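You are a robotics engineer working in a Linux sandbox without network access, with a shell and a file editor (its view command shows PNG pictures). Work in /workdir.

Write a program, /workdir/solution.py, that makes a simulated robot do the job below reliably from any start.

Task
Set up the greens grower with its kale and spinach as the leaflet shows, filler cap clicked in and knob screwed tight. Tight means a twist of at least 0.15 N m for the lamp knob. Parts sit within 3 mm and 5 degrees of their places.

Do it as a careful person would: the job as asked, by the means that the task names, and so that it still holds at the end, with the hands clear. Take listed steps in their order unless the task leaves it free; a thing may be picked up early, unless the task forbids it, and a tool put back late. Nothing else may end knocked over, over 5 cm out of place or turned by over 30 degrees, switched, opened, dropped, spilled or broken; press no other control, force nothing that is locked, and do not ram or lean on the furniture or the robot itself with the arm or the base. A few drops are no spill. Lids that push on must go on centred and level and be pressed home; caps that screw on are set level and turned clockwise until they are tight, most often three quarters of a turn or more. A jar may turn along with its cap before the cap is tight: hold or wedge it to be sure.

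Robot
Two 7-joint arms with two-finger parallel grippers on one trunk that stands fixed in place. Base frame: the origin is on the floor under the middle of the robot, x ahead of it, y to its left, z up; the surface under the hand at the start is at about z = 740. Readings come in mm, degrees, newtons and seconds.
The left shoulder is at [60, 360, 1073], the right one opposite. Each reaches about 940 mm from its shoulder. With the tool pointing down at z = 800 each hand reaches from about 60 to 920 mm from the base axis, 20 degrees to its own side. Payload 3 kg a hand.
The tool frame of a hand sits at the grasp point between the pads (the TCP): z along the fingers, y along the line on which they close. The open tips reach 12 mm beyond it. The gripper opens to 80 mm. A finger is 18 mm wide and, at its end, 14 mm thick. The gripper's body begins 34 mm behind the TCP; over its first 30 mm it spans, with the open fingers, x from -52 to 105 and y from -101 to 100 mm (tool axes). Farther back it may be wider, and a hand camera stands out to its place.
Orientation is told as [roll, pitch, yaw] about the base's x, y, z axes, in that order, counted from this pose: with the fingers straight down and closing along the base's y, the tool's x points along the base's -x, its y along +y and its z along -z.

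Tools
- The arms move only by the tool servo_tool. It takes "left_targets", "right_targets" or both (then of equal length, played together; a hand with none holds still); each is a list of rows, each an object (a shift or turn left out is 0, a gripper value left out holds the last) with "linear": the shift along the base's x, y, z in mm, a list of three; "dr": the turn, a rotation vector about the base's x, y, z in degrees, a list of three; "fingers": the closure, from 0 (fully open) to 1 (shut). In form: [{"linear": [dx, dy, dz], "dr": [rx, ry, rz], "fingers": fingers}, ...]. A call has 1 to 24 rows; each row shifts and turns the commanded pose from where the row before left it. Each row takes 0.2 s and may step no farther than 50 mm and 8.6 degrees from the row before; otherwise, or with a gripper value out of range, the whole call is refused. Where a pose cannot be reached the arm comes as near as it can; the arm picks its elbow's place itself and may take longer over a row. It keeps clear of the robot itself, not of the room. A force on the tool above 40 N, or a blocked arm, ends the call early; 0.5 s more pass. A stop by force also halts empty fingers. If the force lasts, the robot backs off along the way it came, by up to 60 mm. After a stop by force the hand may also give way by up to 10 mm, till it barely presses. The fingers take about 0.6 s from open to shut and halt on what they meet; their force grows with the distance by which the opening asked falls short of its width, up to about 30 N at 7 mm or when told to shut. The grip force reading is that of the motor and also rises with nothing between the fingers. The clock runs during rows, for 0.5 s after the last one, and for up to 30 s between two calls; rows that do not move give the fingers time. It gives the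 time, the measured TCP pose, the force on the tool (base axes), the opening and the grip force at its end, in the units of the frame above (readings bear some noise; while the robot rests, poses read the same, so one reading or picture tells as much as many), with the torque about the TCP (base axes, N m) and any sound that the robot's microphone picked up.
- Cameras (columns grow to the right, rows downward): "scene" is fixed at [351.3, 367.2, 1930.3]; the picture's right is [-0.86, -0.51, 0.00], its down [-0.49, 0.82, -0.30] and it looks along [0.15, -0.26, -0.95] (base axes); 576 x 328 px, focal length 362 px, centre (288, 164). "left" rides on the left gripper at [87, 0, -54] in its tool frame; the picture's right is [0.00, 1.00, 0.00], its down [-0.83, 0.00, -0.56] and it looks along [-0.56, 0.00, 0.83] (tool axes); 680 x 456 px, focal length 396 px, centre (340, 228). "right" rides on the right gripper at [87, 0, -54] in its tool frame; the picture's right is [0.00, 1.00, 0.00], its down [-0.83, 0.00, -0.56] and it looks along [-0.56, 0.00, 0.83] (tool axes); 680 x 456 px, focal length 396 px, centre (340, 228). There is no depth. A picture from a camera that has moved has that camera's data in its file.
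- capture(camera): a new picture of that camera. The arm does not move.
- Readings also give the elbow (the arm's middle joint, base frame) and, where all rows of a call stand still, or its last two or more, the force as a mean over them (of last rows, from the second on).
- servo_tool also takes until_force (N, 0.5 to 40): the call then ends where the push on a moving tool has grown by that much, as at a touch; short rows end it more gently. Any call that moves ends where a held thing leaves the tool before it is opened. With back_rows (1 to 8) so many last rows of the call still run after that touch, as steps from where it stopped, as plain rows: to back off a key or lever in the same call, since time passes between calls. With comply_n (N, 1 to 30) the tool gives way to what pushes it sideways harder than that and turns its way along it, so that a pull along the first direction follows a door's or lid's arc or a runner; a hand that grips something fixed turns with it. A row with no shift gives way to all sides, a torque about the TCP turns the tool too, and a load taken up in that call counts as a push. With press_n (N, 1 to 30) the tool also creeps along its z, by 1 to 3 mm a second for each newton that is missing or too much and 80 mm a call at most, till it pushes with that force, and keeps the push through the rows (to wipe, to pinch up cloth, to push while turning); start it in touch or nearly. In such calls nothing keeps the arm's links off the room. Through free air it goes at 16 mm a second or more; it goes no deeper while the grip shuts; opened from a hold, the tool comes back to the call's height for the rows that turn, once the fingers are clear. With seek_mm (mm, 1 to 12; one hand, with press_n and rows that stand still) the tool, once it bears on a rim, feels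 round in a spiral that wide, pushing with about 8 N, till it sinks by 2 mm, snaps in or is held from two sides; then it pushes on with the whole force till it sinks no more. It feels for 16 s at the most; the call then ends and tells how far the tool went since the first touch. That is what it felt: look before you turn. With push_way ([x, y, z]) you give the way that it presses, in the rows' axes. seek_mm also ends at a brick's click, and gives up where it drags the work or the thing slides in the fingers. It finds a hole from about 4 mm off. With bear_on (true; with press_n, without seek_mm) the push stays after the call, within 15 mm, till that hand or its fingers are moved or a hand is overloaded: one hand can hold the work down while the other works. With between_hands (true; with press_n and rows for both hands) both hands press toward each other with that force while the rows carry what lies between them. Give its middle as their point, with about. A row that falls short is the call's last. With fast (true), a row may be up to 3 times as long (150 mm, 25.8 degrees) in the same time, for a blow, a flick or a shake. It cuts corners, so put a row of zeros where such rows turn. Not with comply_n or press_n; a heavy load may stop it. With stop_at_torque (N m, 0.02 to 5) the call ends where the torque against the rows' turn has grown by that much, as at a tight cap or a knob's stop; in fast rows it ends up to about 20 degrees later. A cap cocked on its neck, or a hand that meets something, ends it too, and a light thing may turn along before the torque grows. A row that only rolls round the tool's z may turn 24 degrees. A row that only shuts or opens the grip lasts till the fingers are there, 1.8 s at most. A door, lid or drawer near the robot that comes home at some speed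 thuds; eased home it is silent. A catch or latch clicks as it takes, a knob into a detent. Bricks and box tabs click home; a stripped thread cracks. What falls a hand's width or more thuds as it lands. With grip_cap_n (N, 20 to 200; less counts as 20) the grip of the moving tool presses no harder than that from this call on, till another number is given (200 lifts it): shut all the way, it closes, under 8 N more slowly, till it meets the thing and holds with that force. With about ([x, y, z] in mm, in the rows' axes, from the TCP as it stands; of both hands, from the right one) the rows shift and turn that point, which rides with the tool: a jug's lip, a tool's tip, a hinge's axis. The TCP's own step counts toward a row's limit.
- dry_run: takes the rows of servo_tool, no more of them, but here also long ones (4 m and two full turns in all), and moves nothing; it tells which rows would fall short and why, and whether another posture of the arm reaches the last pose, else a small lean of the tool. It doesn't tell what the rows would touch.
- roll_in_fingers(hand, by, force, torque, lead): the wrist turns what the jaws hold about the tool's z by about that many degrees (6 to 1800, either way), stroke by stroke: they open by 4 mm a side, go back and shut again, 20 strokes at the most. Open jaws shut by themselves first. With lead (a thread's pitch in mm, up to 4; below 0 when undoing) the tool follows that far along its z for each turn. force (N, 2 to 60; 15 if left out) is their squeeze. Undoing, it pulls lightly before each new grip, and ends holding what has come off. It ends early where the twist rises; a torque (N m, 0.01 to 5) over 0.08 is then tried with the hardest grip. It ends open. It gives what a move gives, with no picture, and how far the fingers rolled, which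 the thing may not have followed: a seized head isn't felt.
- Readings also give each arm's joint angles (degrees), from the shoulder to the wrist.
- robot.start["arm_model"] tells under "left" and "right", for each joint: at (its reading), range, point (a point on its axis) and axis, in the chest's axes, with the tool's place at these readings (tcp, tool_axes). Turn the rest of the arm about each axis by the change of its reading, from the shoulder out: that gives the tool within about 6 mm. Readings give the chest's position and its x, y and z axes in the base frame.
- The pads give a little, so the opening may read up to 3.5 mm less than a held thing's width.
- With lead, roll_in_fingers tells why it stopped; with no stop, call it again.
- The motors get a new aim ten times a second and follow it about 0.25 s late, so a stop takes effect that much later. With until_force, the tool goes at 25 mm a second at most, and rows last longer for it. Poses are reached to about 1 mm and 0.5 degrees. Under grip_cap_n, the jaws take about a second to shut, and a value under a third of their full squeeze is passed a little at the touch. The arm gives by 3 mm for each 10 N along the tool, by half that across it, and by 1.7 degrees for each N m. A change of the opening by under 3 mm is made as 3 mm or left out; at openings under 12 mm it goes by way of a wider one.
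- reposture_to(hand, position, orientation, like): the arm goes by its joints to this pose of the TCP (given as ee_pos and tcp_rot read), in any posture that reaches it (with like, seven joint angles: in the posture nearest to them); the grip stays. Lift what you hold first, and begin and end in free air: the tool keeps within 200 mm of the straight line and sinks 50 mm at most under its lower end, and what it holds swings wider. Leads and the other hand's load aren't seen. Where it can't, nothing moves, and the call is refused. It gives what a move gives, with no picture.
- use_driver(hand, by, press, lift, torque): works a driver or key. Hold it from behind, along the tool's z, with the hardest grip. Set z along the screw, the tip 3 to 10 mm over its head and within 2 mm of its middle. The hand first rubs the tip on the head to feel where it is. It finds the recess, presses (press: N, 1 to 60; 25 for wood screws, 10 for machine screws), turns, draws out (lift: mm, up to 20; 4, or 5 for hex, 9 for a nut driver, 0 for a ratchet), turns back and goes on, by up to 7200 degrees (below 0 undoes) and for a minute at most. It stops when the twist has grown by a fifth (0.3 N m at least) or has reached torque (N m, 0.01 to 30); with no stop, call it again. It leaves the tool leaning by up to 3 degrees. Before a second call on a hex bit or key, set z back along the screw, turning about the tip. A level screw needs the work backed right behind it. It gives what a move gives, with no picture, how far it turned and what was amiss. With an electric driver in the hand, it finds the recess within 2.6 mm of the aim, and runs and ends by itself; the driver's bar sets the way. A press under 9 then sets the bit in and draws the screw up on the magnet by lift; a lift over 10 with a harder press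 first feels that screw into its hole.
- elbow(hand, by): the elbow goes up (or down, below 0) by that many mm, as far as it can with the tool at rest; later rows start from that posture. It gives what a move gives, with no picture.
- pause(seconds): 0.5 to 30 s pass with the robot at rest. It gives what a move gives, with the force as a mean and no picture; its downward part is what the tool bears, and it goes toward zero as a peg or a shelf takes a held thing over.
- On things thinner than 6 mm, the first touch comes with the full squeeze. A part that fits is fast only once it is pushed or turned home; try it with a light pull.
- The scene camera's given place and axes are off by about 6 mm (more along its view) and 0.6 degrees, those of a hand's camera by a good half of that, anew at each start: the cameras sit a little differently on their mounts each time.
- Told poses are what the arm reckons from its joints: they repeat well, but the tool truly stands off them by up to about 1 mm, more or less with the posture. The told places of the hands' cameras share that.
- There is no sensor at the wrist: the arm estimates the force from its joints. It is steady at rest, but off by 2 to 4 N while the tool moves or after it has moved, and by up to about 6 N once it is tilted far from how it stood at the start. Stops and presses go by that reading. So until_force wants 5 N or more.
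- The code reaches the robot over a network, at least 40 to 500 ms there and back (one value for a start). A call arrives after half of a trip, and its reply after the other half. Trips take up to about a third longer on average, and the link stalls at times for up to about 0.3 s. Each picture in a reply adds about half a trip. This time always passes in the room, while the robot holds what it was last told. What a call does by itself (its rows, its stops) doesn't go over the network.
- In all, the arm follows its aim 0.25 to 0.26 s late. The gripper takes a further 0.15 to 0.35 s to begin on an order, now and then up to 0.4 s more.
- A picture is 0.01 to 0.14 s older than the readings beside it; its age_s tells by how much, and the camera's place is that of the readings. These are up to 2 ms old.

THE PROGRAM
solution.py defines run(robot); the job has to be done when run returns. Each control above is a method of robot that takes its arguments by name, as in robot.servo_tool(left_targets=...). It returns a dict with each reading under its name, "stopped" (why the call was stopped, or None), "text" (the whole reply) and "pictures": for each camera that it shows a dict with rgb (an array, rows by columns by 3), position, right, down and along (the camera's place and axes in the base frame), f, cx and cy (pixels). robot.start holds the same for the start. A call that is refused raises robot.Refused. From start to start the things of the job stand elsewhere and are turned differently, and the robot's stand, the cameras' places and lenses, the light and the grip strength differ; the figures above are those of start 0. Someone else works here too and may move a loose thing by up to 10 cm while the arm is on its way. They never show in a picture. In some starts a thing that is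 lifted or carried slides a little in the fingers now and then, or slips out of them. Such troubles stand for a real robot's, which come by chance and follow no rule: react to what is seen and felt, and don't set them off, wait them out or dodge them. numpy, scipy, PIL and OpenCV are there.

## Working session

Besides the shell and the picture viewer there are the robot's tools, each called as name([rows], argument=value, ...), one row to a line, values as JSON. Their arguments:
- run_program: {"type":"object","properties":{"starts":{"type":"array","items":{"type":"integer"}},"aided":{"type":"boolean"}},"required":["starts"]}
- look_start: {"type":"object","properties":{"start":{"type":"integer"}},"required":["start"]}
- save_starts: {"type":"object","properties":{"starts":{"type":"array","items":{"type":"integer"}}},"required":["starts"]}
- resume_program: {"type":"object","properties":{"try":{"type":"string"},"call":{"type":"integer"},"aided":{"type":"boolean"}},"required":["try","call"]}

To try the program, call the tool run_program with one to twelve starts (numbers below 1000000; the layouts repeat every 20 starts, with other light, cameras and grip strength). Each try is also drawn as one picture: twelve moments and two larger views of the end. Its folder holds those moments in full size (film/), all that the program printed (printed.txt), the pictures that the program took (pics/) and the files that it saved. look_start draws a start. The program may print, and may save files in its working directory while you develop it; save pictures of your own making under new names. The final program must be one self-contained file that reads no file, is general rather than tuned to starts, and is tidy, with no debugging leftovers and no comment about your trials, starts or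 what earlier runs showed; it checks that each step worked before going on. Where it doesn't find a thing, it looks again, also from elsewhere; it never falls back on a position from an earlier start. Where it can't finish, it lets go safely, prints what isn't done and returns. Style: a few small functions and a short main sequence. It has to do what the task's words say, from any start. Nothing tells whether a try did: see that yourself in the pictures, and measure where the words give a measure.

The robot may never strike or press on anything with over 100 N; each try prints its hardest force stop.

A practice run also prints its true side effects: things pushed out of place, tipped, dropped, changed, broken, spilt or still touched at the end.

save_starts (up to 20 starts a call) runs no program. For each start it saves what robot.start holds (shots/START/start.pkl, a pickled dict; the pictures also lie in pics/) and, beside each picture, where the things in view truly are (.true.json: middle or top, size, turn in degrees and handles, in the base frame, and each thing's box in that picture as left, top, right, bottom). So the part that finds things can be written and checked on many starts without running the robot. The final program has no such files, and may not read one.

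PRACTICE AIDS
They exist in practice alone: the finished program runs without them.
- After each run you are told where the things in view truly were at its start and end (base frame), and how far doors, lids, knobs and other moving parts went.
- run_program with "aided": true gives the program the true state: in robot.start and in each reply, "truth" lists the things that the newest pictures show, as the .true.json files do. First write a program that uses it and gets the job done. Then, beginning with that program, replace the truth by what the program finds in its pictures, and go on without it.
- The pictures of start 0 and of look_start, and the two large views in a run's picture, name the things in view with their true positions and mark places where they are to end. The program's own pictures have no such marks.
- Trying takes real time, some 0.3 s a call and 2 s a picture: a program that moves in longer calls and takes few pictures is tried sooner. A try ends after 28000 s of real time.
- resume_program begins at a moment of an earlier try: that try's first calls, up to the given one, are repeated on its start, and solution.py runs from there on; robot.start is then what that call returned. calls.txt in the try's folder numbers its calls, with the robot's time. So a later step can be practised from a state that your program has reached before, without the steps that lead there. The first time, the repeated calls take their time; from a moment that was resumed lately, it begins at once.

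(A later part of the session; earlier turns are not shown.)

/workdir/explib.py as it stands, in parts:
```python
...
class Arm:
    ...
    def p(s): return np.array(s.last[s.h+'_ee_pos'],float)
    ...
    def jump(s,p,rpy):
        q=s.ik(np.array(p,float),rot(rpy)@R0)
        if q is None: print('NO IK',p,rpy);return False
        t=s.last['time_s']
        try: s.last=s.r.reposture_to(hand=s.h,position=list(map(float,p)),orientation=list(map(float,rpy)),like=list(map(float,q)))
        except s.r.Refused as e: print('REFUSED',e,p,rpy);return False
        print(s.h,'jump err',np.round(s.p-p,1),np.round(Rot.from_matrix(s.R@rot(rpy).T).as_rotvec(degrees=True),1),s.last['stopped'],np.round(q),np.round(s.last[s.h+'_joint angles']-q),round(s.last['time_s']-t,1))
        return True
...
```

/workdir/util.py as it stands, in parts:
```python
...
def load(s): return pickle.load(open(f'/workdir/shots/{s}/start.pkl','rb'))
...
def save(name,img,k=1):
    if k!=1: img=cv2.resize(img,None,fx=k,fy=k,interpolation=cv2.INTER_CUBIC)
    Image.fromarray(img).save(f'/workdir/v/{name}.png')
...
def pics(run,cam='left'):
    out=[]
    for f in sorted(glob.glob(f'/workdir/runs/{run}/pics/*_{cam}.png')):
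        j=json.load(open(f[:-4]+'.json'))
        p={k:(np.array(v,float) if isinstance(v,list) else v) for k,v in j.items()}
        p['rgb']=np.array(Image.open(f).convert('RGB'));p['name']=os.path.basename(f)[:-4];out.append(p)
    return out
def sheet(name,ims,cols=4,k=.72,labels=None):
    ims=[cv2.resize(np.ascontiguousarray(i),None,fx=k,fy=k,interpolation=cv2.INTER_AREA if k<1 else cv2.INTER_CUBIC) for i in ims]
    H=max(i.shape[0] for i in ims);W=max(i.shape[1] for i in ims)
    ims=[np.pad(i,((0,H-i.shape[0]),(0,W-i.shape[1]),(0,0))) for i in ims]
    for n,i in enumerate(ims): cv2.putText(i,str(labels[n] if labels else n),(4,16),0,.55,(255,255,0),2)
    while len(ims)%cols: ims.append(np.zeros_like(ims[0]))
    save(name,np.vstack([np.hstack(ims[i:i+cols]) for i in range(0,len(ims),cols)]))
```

```bash
cd /workdir; grep -E 'jump|REF|NO IK' runs/005_start17/printed.txt | cut -c1-170 | head -36; python3 -c "
from util import *
P=pics('005_start17','right');print(len(P))
sheet('a',[p['rgb'][::-1,::-1] for p in P[10:]],5,.58,list(range(10,44)))
"
```

```text
left jump err [-0.6 -0.1  0.4] [ 0.  -0.1  0. ] None [-19. -32.   0. 153.  -0.  59. -19.] [ 1. -0. -1.  0. -0. -0.  0.] 1.7
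right jump err [ 0.5 -1.2 -0.1] [ 0.1  0.2 -0.1] None [39. 24.  0. 94.  0. 61.  9.] [-1. -0.  1.  0. -0.  0.  0.] 4.4
right jump err [ 0.5 -0.9  0.3] [ 0.1  0.1 -0. ] None [ 38.  45.  -1.  61.  -7.  80. -52.] [-1. -0.  1.  0. -1. -0.  0.] 2.4
right jump err [ 0.  -0.1  0.2] [ 0.  -0.1  0. ] None [  38.   49.   -2.   57.   -8.   70. -111.] [-1. -0.  2.  0. -2. -0.  1.] 3.1
right jump err [ 0.  -0.2  0.2] [-0.1  0.2 -0.2] None [ 28.  27.   2.  99.   9.  49. -56.] [-1.  0.  1. -0. -1.  0.  1.] 2.2
right jump err [-0.1  0.1 -0.4] [ 0.   0.  -0.2] None [43. 34.  0. 82.  0. 64. 53.] [ 1.  0. -2.  0.  1.  0. -0.] 3.5
right jump err [-0.2  0.9 -0.8] [-0.1 -0.1  0. ] None [ 12.  39.   1.  63.   6. 108.  13.] [ 1. -0. -2.  0.  1. -0. -0.] 2.7
right jump err [-0.1 -0.1 -0.4] [-0.  -0.2  0. ] None [ 13.  14.  -1. 111. -11.  57. -71.] [-2. -0.  2.  0. -1. -0.  0.] 3.7
right jump err [ 0.3  0.5 -0.1] [-0.   0.1 -0.2] None [ 17.  16.   1. 110.  12.  53.  91.] [ 2.  0. -2. -0.  1.  0. -0.] 4.8
right jump err [-0.1  0.1  0. ] [ 0.   0.2 -0.1] None [  17.   11.   -2.  121.  -16.   31. -142.] [-4.  0.  4. -0. -1.  0.  1.] 6.3
right jump err [-0.1 -0.1  0.4] [-0.1 -0.1 -0.2] None [22. 41.  0. 76.  0. 63. 22.] [-0. -0.  0. -0. -0.  0.  0.] 4.8
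right jump err [ 0.4 -0.   0.3] [ 0.2 -0.2  0.2] None [ 13.  30.   4.  99.  19.  38. -57.] [-1. -0.  1.  0. -1. -0.  0.] 2.6
NO IK [np.float64(773.4951678997597), np.float64(-78.18007128086131), 950] [0, 15, 20]
right jump err [-0.3  0.4 -0.1] [ 0.1 -0.1  0.2] None [14. 33.  0. 89.  0. 58. 14.] [ 0. -0. -0.  0.  0. -0. -0.] 2.5
right jump err [0.2 0.2 0. ] [ 0.2  0.2 -0. ] None [ 25.  38.  -3.  82. -15.  62. 100.] [ 0.  0. -0. -0.  0.  0. -0.] 2.8
right jump err [ 0.  -0.1  0.6] [0.1 0.2 0.1] None [14. 59. -0. 42. -1. 94. -6.] [-1.  0.  2. -1. -1.  0.  0.] 3.4
right jump err [ 0.  -0.1 -0.1] [0.1 0.1 0.2] None [ 5. 31.  0. 93.  0. 56.  5.] [ 0.  0. -0. -0.  0.  0. -0.] 2.3
right jump err [ 0.1 -0.3 -0.2] [-0.2  0.2  0.1] None [-11.  27.   5. 102.  30.  49. -96.] [-1.  0.  1. -0. -1.  0.  0.] 3.2
right jump err [-0.   0.2  0.3] [-0.   0.   0.1] None [ 19.  28.  -5. 101. -30.  49.  94.] [ 1. -0. -1.  0.  1. -0. -1.] 5.3
right jump err [-0.1 -0.2  0.3] [-0.1 -0.1  0. ] None [ -1. -13.  12. 162. -59.   3.  69.] [ 2.  0. -2. -0. -2.  1.  2.] 2.5
right jump err [0.4 0.4 0. ] [-0.1 -0.1 -0.1] None [ 12.  19.   0. 109.   5.  77.  10.] [-1.  0.  1.  0. -0. -0.  0.] 2.6
right jump err [ 0.5 -0.2 -0.1] [-0.  -0.1  0.2] None [   6.   -5.   -2.  147.   42.   35. -100.] [-2.  0.  2. -0.  0.  0. -0.] 3.4
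right jump err [ 0.6  0.4 -0.1] [-0.2  0.1 -0. ] None [  0.   7.   0. 126.   0.  72.   0.] [ 2.  0. -2. -0.  0.  0. -0.] 3.1
right jump err [0.3 0.5 0.4] [-0.3 -0.1  0.1] None [ -1. -12.  -0. 152.   0.  40. -61.] [ 0. -0. -0. -0. -1. -0.  0.] 2.3
right jump err [ 0.7 -0.3  0. ] [-0.1 -0.  -0. ] None [  3. -17.   2. 159. -13.  31.  55.] [-2.  0.  2. -0.  1. -0. -0.] 3.5
right jump err [-0.2  0.3 -0.4] [-0.2  0.1  0. ] None [-1. 51. -0. 58. -0. 82. -1.] [-1.  0.  2.  0. -1.  0.  1.] 3.7
right jump err [0.3 0.3 0. ] [ 0.   0.1 -0.1] None [ 0. 40.  0. 78.  0. 62. 60.] [ 0.  0. -1. -0.  0.  0. -0.] 2.2
right jump err [-0.1 -0.3  0.3] [0.  0.  0.2] None [  5.   5.   0. 132.   0.  43.   5.] [-2. -0.  2. -0. -0.  0. -0.] 2.3
right jump err [ 0.4 -0.2  0.2] [ 0.1  0.2 -0.2] None [ -5.  -1.  -0. 142.  42.  35. -99.] [-1.  0.  1. -0. -0.  0.  0.] 3.3
right jump err [-0.   0.   0.2] [-0.1  0.   0. ] None [  4.  24.   0. 101.   2.  80.   4.] [ 0. -0. -0.  0. -0.  0. -0.] 3.2
right jump err [0.1 0.  0.3] [-0.  -0.1 -0.3] None [ 23.  12.   0. 123.   0.  46.  23.] [-1. -0.  1. -0. -0. -0.  0.] 1.6
right jump err [ 0.5 -0.2  0.1] [ 0.1 -0.  -0.2] None [18. 32.  1. 88.  7. 83. 16.] [-1.  0.  1.  0. -0. -0.  0.] 1.8
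right jump err [-0.2 -0.1  0.2] [0.  0.1 0. ] None [ -23.   46.    8.   73.   38.   80. -120.] [-1.  0.  1. -0. -1. -0.  0.] 3.4
right jump err [-0.2  0.2 -0.2] [-0.1  0.1 -0.1] None [ -14.   14.    4.  124.   65.   46. -120.] [-2. -0.  2.  0. -0. -0.  0.] 2.3
33
```

View /workdir/v/a.png

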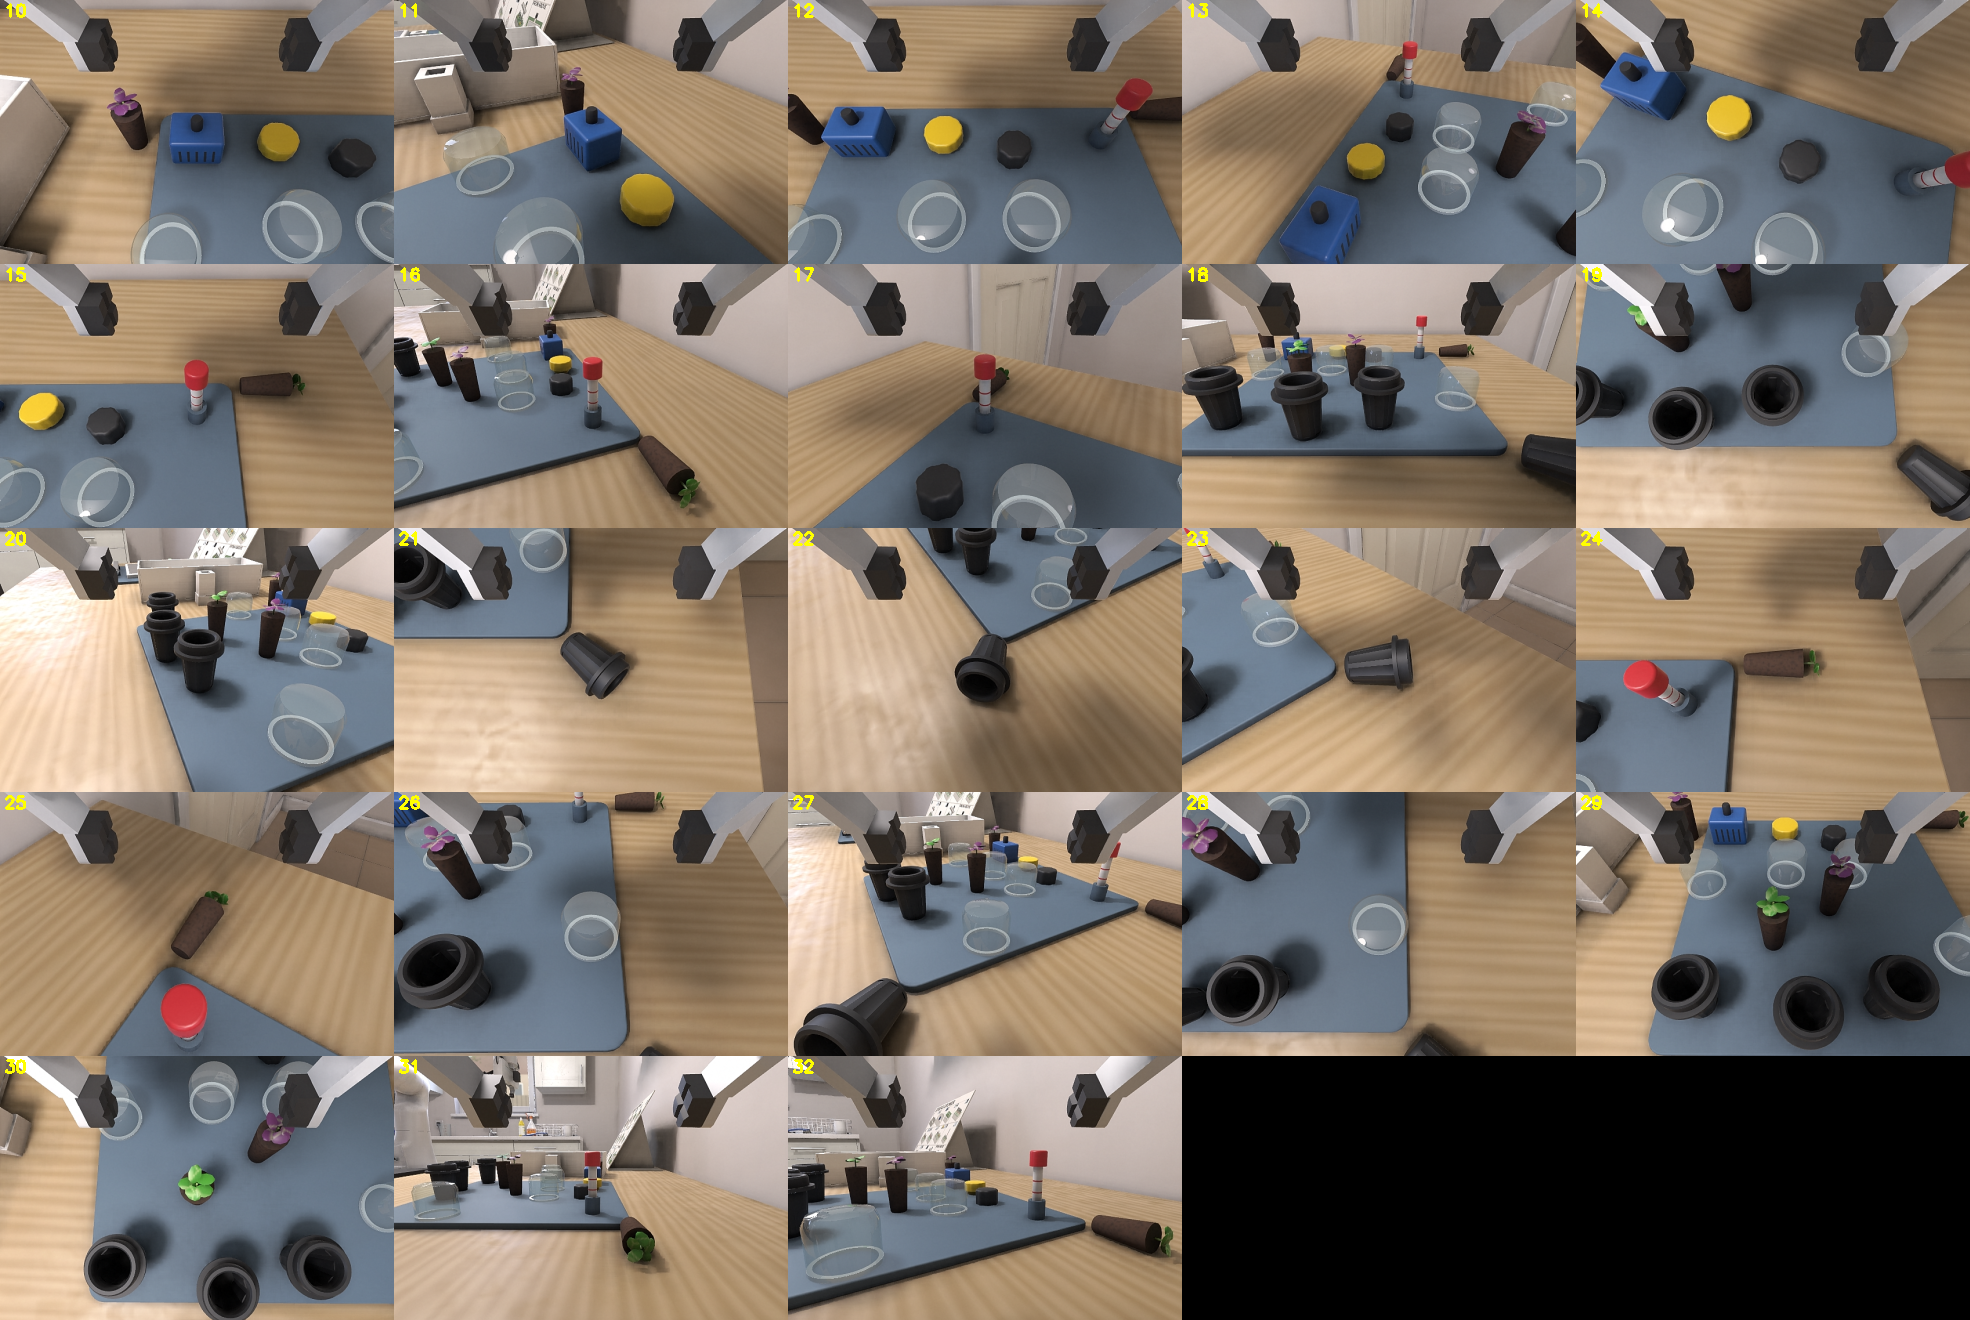

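```bash
cd /workdir; cat > geo.py <<'E'
from util import *
from scipy.spatial.transform import Rotation as Rot
from scipy.optimize import least_squares
def campose(p,c):
    R=np.array([p['right'],p['down'],p['along']]).T
    R=Rot.from_matrix(R).as_matrix()
    return p['position']+R@c[:3], R@Rot.from_rotvec(c[3:6],degrees=True).as_matrix()
def proj(p,c,X):
    o,R=campose(p,c);Y=(X-o)@R;u=Y[...,:2]/Y[...,2:]
    if len(c)>6: u=u*(1+c[6]+c[7]*(u**2).sum(-1,keepdims=True))
    return u*p['f']+[p['cx']-.5,p['cy']-.5]
def find(p,uv,n,rng,tone):
    s=np.arange(-rng-1,rng+1.01,.5);t=np.stack([-n[:,1],n[:,0]],1)
    if 'f32' not in p: p['f32']=p['rgb'].astype(np.float32)
    prof=0
    for k in (-1,0,1):
        q=(uv[:,None]+n[:,None]*s[None,:,None]+k*t[:,None]).astype(np.float32)
        prof=prof+cv2.remap(p['f32'],q[...,0],q[...,1],cv2.INTER_CUBIC,borderMode=cv2.BORDER_REPLICATE)/3
    g=prof[:,:-2]-prof[:,2:];m=np.linalg.norm(g,axis=2);s=s[1:-1]
    ok=(g*tone[:,None]).sum(-1)>=0
    pk=(m[:,1:-1]>=m[:,:-2])&(m[:,1:-1]>m[:,2:])&ok[:,1:-1]
    sc=pk*m[:,1:-1]*np.exp(-.5*(s[1:-1]/rng*1.5)**2);i=sc.argmax(1)+1;r=np.arange(len(i))
    a,b,c=m[r,i-1],m[r,i],m[r,i+1]
    d=s[i]+.25*(a-c)/np.minimum(a-2*b+c,-1e-6)
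    good=(sc.max(1)>8)&(uv>4).all(1)&(uv<[675,451]).all(1)&~((uv[:,1]>335)&(abs(uv[:,0]-340)>130))
    return d,good
def poly(pts,n=20):
    pts=np.array(pts,float);nx=np.roll(pts,-1,0);w=np.linspace(.08,.92,n)[None,:,None]
    return (pts[:,None]*(1-w)+nx[:,None]*w).reshape(-1,3),np.repeat((nx-pts)/np.linalg.norm(nx-pts,axis=1)[:,None],n,0)
def rect(cx,cy,a,b,z,n=20): return poly([[cx-a/2,cy-b/2,z],[cx+a/2,cy-b/2,z],[cx+a/2,cy+b/2,z],[cx-a/2,cy+b/2,z]],n)
def circ(cx,cy,r,z,n=32):
    a=np.arange(n)*2*np.pi/n
    return np.c_[cx+r*np.cos(a),cy+r*np.sin(a),0*a+z],np.c_[-np.sin(a),np.cos(a),0*a]
def place(x,P): return P@Rot.from_euler('z',x[3],degrees=True).as_matrix().T+x[:3]
def fit(P,model,x0,free,cam=None,rngs=(8,5,3,2,2),show=None):
    """model(x,pic)-> list of (pts,tangents,tone) in world"""
    x=dict(x0)
    def cc(x): return np.array([x['c%d'%i] for i in range(8)]) if cam is None else cam
    def samples(x,p):
        m=model(x,p);return np.vstack([a[0] for a in m]),np.vstack([a[1] for a in m]),np.vstack([np.tile(a[2],(len(a[0]),1)) for a in m])
    for rng in rngs:
        obs=[]
        for p in P:
            X,T,tone=samples(x,p);uv=proj(p,cc(x),X);t=proj(p,cc(x),X+T)-uv;t/=np.linalg.norm(t,axis=1)[:,None]+1e-9
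            n=np.stack([-t[:,1],t[:,0]],1);d,g=find(p,uv,n,rng,tone);obs.append((uv+n*d[:,None],n,g))
        def res(v,split=False):
            y=dict(x,**dict(zip(free,v)))
            r=[((proj(p,cc(y),samples(y,p)[0])-q)*n).sum(1)[g] for p,(q,n,g) in zip(P,obs)]
            return r if split else np.concatenate(r)
        s=least_squares(res,[x[k] for k in free],loss='cauchy',f_scale=rng/4,x_scale='jac',max_nfev=15)
        x.update(zip(free,s.x))
    print({k:round(float(x[k]),3) for k in free});print('med',[round(float(np.median(abs(r))),2) for r in res(s.x,True) if len(r)])
    if show:
        ims=[]
        for p in P:
            im=cv2.resize(p['rgb'],None,fx=2,fy=2,interpolation=cv2.INTER_CUBIC)
            for u in proj(p,cc(x),samples(x,p)[0]): cv2.circle(im,tuple(np.round((u+.25)*2*4).astype(int)),5,(255,0,0),-1,cv2.LINE_AA,2)
            ims.append(im)
        sheet(show,ims[:6],3,.5)
    return x
def ortho(p,c,o,ex,ey,w,h,k):
    a,b=np.meshgrid(np.arange(-w,w,1/k),np.arange(h,-h,-1/k))
    uv=proj(p,c,np.array(o)+a[...,None]*ex+b[...,None]*ey).astype(np.float32)
    return cv2.remap(p['rgb'],uv[...,0],uv[...,1],cv2.INTER_CUBIC)
def grid(im,w,h,k,st=10,x0=0,y0=0):
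    im=im.copy();o=im.copy()
    for v in range(int(np.ceil((x0-w)/st))*st,int(x0+w),st):
        u=int(round((v-x0+w)*k));cv2.line(o,(u,0),(u,im.shape[0]),(255,0,255),1);cv2.putText(im,str(v),(u+2,im.shape[0]-4),0,.4,(255,255,0),1)
    for v in range(int(np.ceil((y0-h)/st))*st,int(y0+h),st):
        u=int(round((h-v+y0)*k));cv2.line(o,(0,u),(im.shape[1],u),(255,0,255),1);cv2.putText(im,str(v),(2,u-2),0,.4,(255,255,0),1)
    m=(o!=im).any(2)&(o==(255,0,255)).all(2);im[m]=(im[m]*.6+o[m]*.4).astype(np.uint8);return im
def E(yaw): a=np.radians(yaw);return np.array([np.cos(a),np.sin(a),0]),np.array([-np.sin(a),np.cos(a),0])
E
cat > cal1.py <<'E'
from geo import *
B=np.array([0,0,1.])
def tank(x,p):
    q=np.array([x['x'],x['y'],x['z'],x['yaw']]);R=Rot.from_euler('z',q[3],degrees=True).as_matrix()
    m=[(*rect(0,0,x['L'],x['W'],70,30),B),(*rect(0,0,x['L']-2*x['t'],x['W']-2*x['t'],70,30),-B)]
    return [(place(q,a),t@R.T,tn) for a,t,tn in m]
out={}
for run,cam,sl,(cx,cy,yaw) in (('003_start0','left',slice(1,13),(565,81,164)),('005_start17','right',slice(1,6),(667,109,172))):
    P=pics(run,cam)[sl];ex,ey=E(yaw);c=np.array([cx,cy,0])-18*ey
    x=dict(x=c[0],y=c[1],z=740,yaw=yaw,L=260,W=120,t=3,**{'c%d'%i:0 for i in range(8)})
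    C=['c%d'%i for i in range(6)]
    x=fit(P,tank,x,['x','y','yaw']+C,rngs=(12,8,5,3))
    x1=fit(P,tank,x,['x','y','z','yaw','t']+C,rngs=(3,2))
    x2=fit(P,tank,x1,['x','y','z','yaw','t','L','W','c6','c7']+C,rngs=(2,2),show='cal'+cam)
    out[cam]=(x1,x2)
pickle.dump(out,open('cal1.pkl','wb'))
E
time python3 cal1.py
```

```text
{'x': 569.243, 'y': 98.427, 'yaw': 163.911, 'c0': -0.068, 'c1': 0.881, 'c2': -0.322, 'c3': 0.167, 'c4': 0.475, 'c5': 0.419}
med [0.61, 0.51, 0.62, 0.51, 0.44, 0.61, 0.56, 0.61, 0.63, 1.03, 0.66, 0.78]
{'x': 569.193, 'y': 98.34, 'z': 739.203, 'yaw': 163.937, 't': 3.82, 'c0': 0.683, 'c1': 0.588, 'c2': 1.264, 'c3': 0.169, 'c4': 0.337, 'c5': 0.379}
med [0.32, 0.22, 0.33, 0.22, 0.42, 0.13, 0.22, 0.16, 0.28, 0.4, 0.22, 0.52]
{'x': 569.208, 'y': 98.264, 'z': 738.895, 'yaw': 163.866, 't': 3.788, 'L': 259.152, 'W': 119.581, 'c6': 0.003, 'c7': -0.001, 'c0': 1.208, 'c1': 0.272, 'c2': 1.704, 'c3': 0.119, 'c4': 0.241, 'c5': 0.426}
med [0.3, 0.22, 0.26, 0.21, 0.39, 0.14, 0.22, 0.14, 0.33, 0.26, 0.26, 0.44]
{'x': 671.241, 'y': 128.288, 'yaw': 170.923, 'c0': 2.802, 'c1': 1.403, 'c2': -10.27, 'c3': -0.15, 'c4': -0.26, 'c5': 0.863}
med [0.46, 0.43, 0.46, 0.47, 0.4]
{'x': 670.92, 'y': 128.432, 'z': 739.883, 'yaw': 171.681, 't': 3.84, 'c0': 0.739, 'c1': 1.946, 'c2': -9.383, 'c3': -0.047, 'c4': 0.121, 'c5': 0.223}
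med [0.19, 0.12, 0.19, 0.2, 0.17]
{'x': 670.942, 'y': 128.391, 'z': 739.781, 'yaw': 171.687, 't': 3.82, 'L': 260.221, 'W': 120.138, 'c6': -0.006, 'c7': 0.007, 'c0': 0.69, 'c1': 2.02, 'c2': -8.22, 'c3': -0.001, 'c4': 0.125, 'c5': 0.217}
med [0.16, 0.12, 0.19, 0.2, 0.15]
real	0m6.396s
user	0m8.598s
sys	0m0.328s
```

```bash
cd /workdir; cat > m1.py <<'E'
from geo import *
cal=pickle.load(open('cal1.pkl','rb'))
x=cal['left'][0];c=np.array([x['c%d'%i] for i in range(8)]);P=pics('003_start0','left')
B=np.array([0,0,1.]);Z=np.zeros(3)
def mk(f):
    def m(x,p):
        q=np.array([x['x'],x['y'],x['z'],x['yaw']]);R=Rot.from_euler('z',q[3],degrees=True).as_matrix()
        return [(place(q,a),t@R.T,tn) for a,t,tn in f(x)]
    return m
base={k:x[k] for k in('x','y','z','yaw')}
print('boss');y=fit([P[i] for i in(2,3,4,8,9,10,11,12)],mk(lambda x:[(*rect(x['bx'],x['by'],x['a'],x['a'],x['h'],8),B),(*rect(x['bx'],x['by'],x['b'],x['b'],x['h'],8),-B)]),dict(base,bx=0,by=77,a=33,b=18,h=64),['bx','by','a','b','h'],c,rngs=(8,6,4,3,2))
print('frame');y=fit([P[i] for i in(2,3,4,5,8,10,11)],mk(lambda x:[(*rect(x['bx'],x['by'],x['a'],x['b'],x['h'],8),-B),(*rect(x['bx'],x['by'],x['a2'],x['b2'],x['h'],8),B)]),dict(base,bx=0,by=-25,a=52,b=42,a2=46,b2=36,h=8),['bx','by','a','b','h','a2','b2'],c,rngs=(8,6,4,3,2))
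ex,ey=E(x['yaw']);o=np.array([x['x'],x['y'],x['z']]);ez=np.array([0,0,1.])
ims=[grid(ortho(P[10],c,o+ey*75+ez*64,ex,ey,35,35,7),35,35,7,10,0,75),grid(ortho(P[10],c,o-ey*25+ez*9,ex,ey,35,35,7),35,35,7,10,0,-25),grid(ortho(P[9],c,o+ey*94+ez*35,-ex,ez,35,35,7),35,35,7,10,0,35),grid(ortho(P[9],c,o-ey*25+ez*9,ex,ey,35,35,7),35,35,7,10,0,-25)]
sheet('a',ims,4,1)
ex,ey=E(-85);o=np.array([722,420,0.])
ims=[grid(ortho(P[14],c,o+ez*760,ex,ey,140,70,4.5),140,70,4.5,10),grid(ortho(P[19],c,o-ey*150+ez*762,ex,ey,140,95,4.5),140,95,4.5,10,0,-150)]
save('b',np.vstack(ims))
E
python3 m1.py
```

```text
boss
{'bx': -0.096, 'by': 78.165, 'a': 32.024, 'b': 16.797, 'h': 62.061}
med [0.24, 0.45, 0.24, 0.1, 0.38, 0.21, 0.2, 0.22]
frame
{'bx': -0.142, 'by': -25.023, 'a': 52.503, 'b': 42.986, 'h': 11.938, 'a2': 45.098, 'b2': 35.464}
med [0.25, 0.37, 0.18, 0.44, 0.29, 0.75, 0.5]
```

View /workdir/v/a.png

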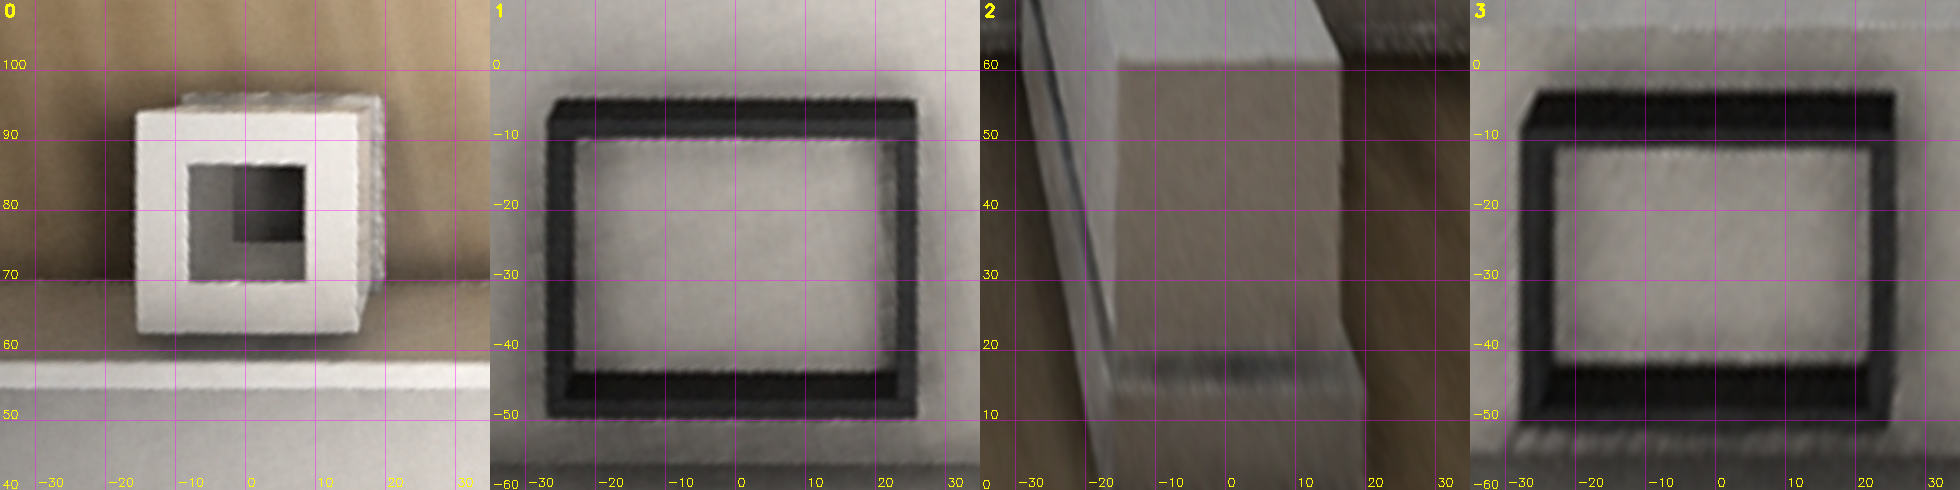

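View /workdir/v/b.png

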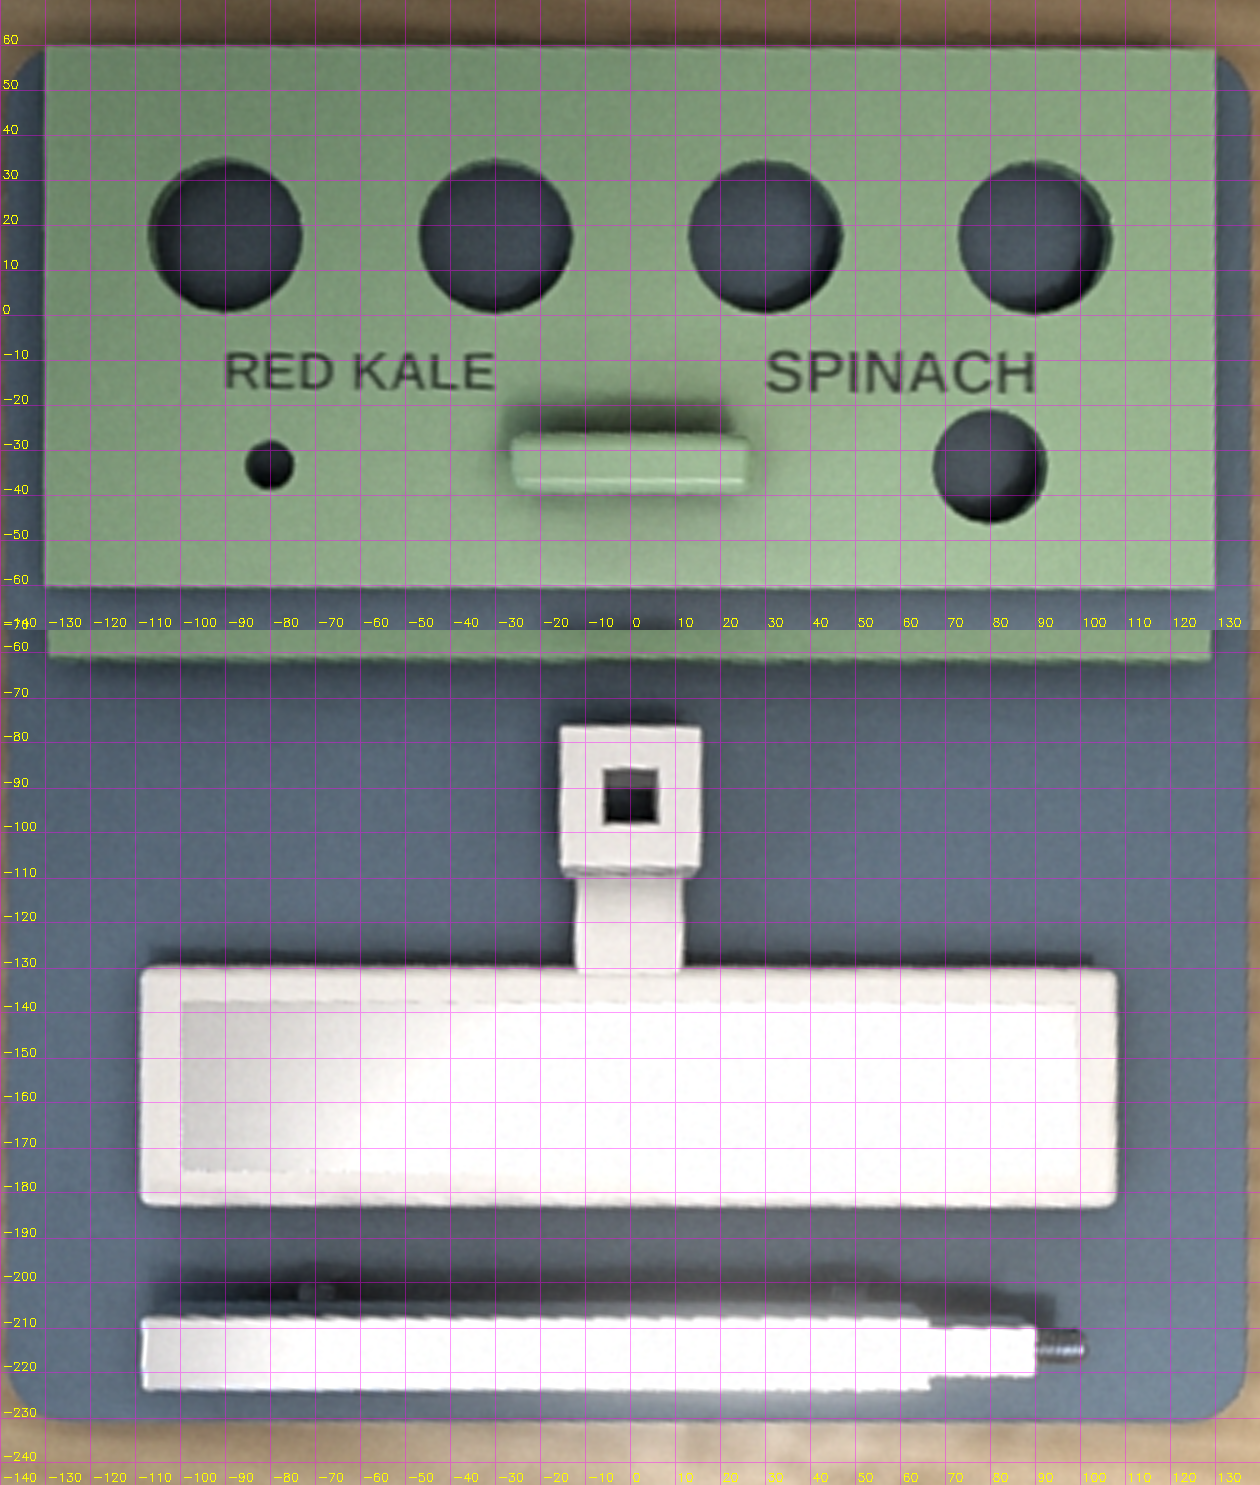

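```bash
cd /workdir; cat > m2.py <<'E'
from geo import *
cal=pickle.load(open('cal1.pkl','rb'))
x=cal['left'][0];c=np.array([x['c%d'%i] for i in range(8)]);P=pics('003_start0','left')
B=np.array([0,0,1.]);Z=np.zeros(3);G=np.array([-.3,1,-.3])
def mk(f):
    def m(x,p):
        q=np.array([x['x'],x['y'],x['z'],x['yaw']]);R=Rot.from_euler('z',q[3],degrees=True).as_matrix()
        return [(place(q,a),t@R.T,tn) for a,t,tn in f(x)]
    return m
print('deck')
d=fit([P[i] for i in(13,14,15,16,18,19,20,21,23)],mk(lambda x:[(*rect(0,0,260,120,0,20),G)]+[(*circ(u*x['p'],x['hy'],x['r'],0),-G) for u in(-1.5,-.5,.5,1.5)]+[(*circ(x['gx'],x['gy'],x['gr'],0),-G),(*circ(x['fx'],x['fy'],x['fr'],0),-G)]),
 dict(x=722,y=420,z=760,yaw=-85,p=60,hy=18,r=17,gx=-80,gy=-33,gr=5.5,fx=80,fy=-33,fr=12.6),'x y z yaw p hy r gx gy gr fx fy fr'.split(),c,rngs=(4,3,2,2))
base={k:d[k] for k in('x','y','yaw')};base['z']=d['z']
print('lamp block');y=fit([P[i] for i in(13,14,15,16,18,19,20,21,23,24)],mk(lambda x:[(*rect(x['bx'],x['by'],x['a'],x['a'],x['h'],8),B),(*rect(x['bx'],x['by'],x['b'],x['b'],x['h'],8),-B)]),dict(base,bx=0,by=-94,a=30,b=12,h=14),['bx','by','a','b','h'],c,rngs=(8,6,4,3,2))
ex,ey=E(d['yaw']);o=np.array([d['x'],d['y'],d['z']]);ez=np.array([0,0,1.])
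ims=[]
for i,oo,a,w,h,x0,y0 in ((24,(16,-110,5),ey,70,25,-110,5),(26,(90,-200,5),ey,70,25,-200,5),(22,(60,-220,5),ex,70,25,60,5),(17,(0,-40,5),ex,70,25,0,5),(27,(-108,-190,5),-ey,70,25,190,5),(24,(25,-30,5),ey,70,25,-30,5)):
    ims.append(grid(ortho(P[i],c,o+oo[0]*ex+oo[1]*ey+oo[2]*ez,a,ez,w,h,7),w,h,7,10,x0,y0))
sheet('a',ims,2,1)
x=cal['right'][0];c=np.array([x['c%d'%i] for i in range(8)]);P=pics('005_start17','right')
ims=[]
for i,pt in ((18,(543,-226,748)),(32,(639,-197,748)),(32,(588,-311,748)),(32,(763,-298,748)),(32,(763,-226,748)),(32,(763,-154,748)),(16,(763,-226,748)),(16,(763,-154,748)),(11,(763,-82,748)),(27,(588,-311,748))):
    oo,R=campose(P[i],c);v=np.array(pt)-oo;v[2]=0;v/=np.linalg.norm(v);a=np.cross(v,ez)
    im=ortho(P[i],c,np.array(pt)+ez*30,a,ez,32,45,6)
    ims.append(grid((255*(im/255)**.6).astype(np.uint8),32,45,6,10,0,30))
sheet('b',ims,5,1)
E
python3 m2.py
```

```text
deck
{'x': 721.387, 'y': 419.858, 'z': 759.529, 'yaw': -85.126, 'p': 60.055, 'hy': 18.103, 'r': 17.074, 'gx': -80.027, 'gy': -32.902, 'gr': 5.402, 'fx': 80.108, 'fy': -32.929, 'fr': 12.72}
med [0.17, 0.24, 0.2, 0.21, 0.15, 0.18, 0.22, 0.3, 0.3]
lamp block
{'bx': 0.148, 'by': -92.973, 'a': 30.043, 'b': 11.889, 'h': 12.053}
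med [0.2, 0.19, 0.06, 0.12, 0.17, 0.19, 0.09, 0.1, 0.33, 0.24]
```

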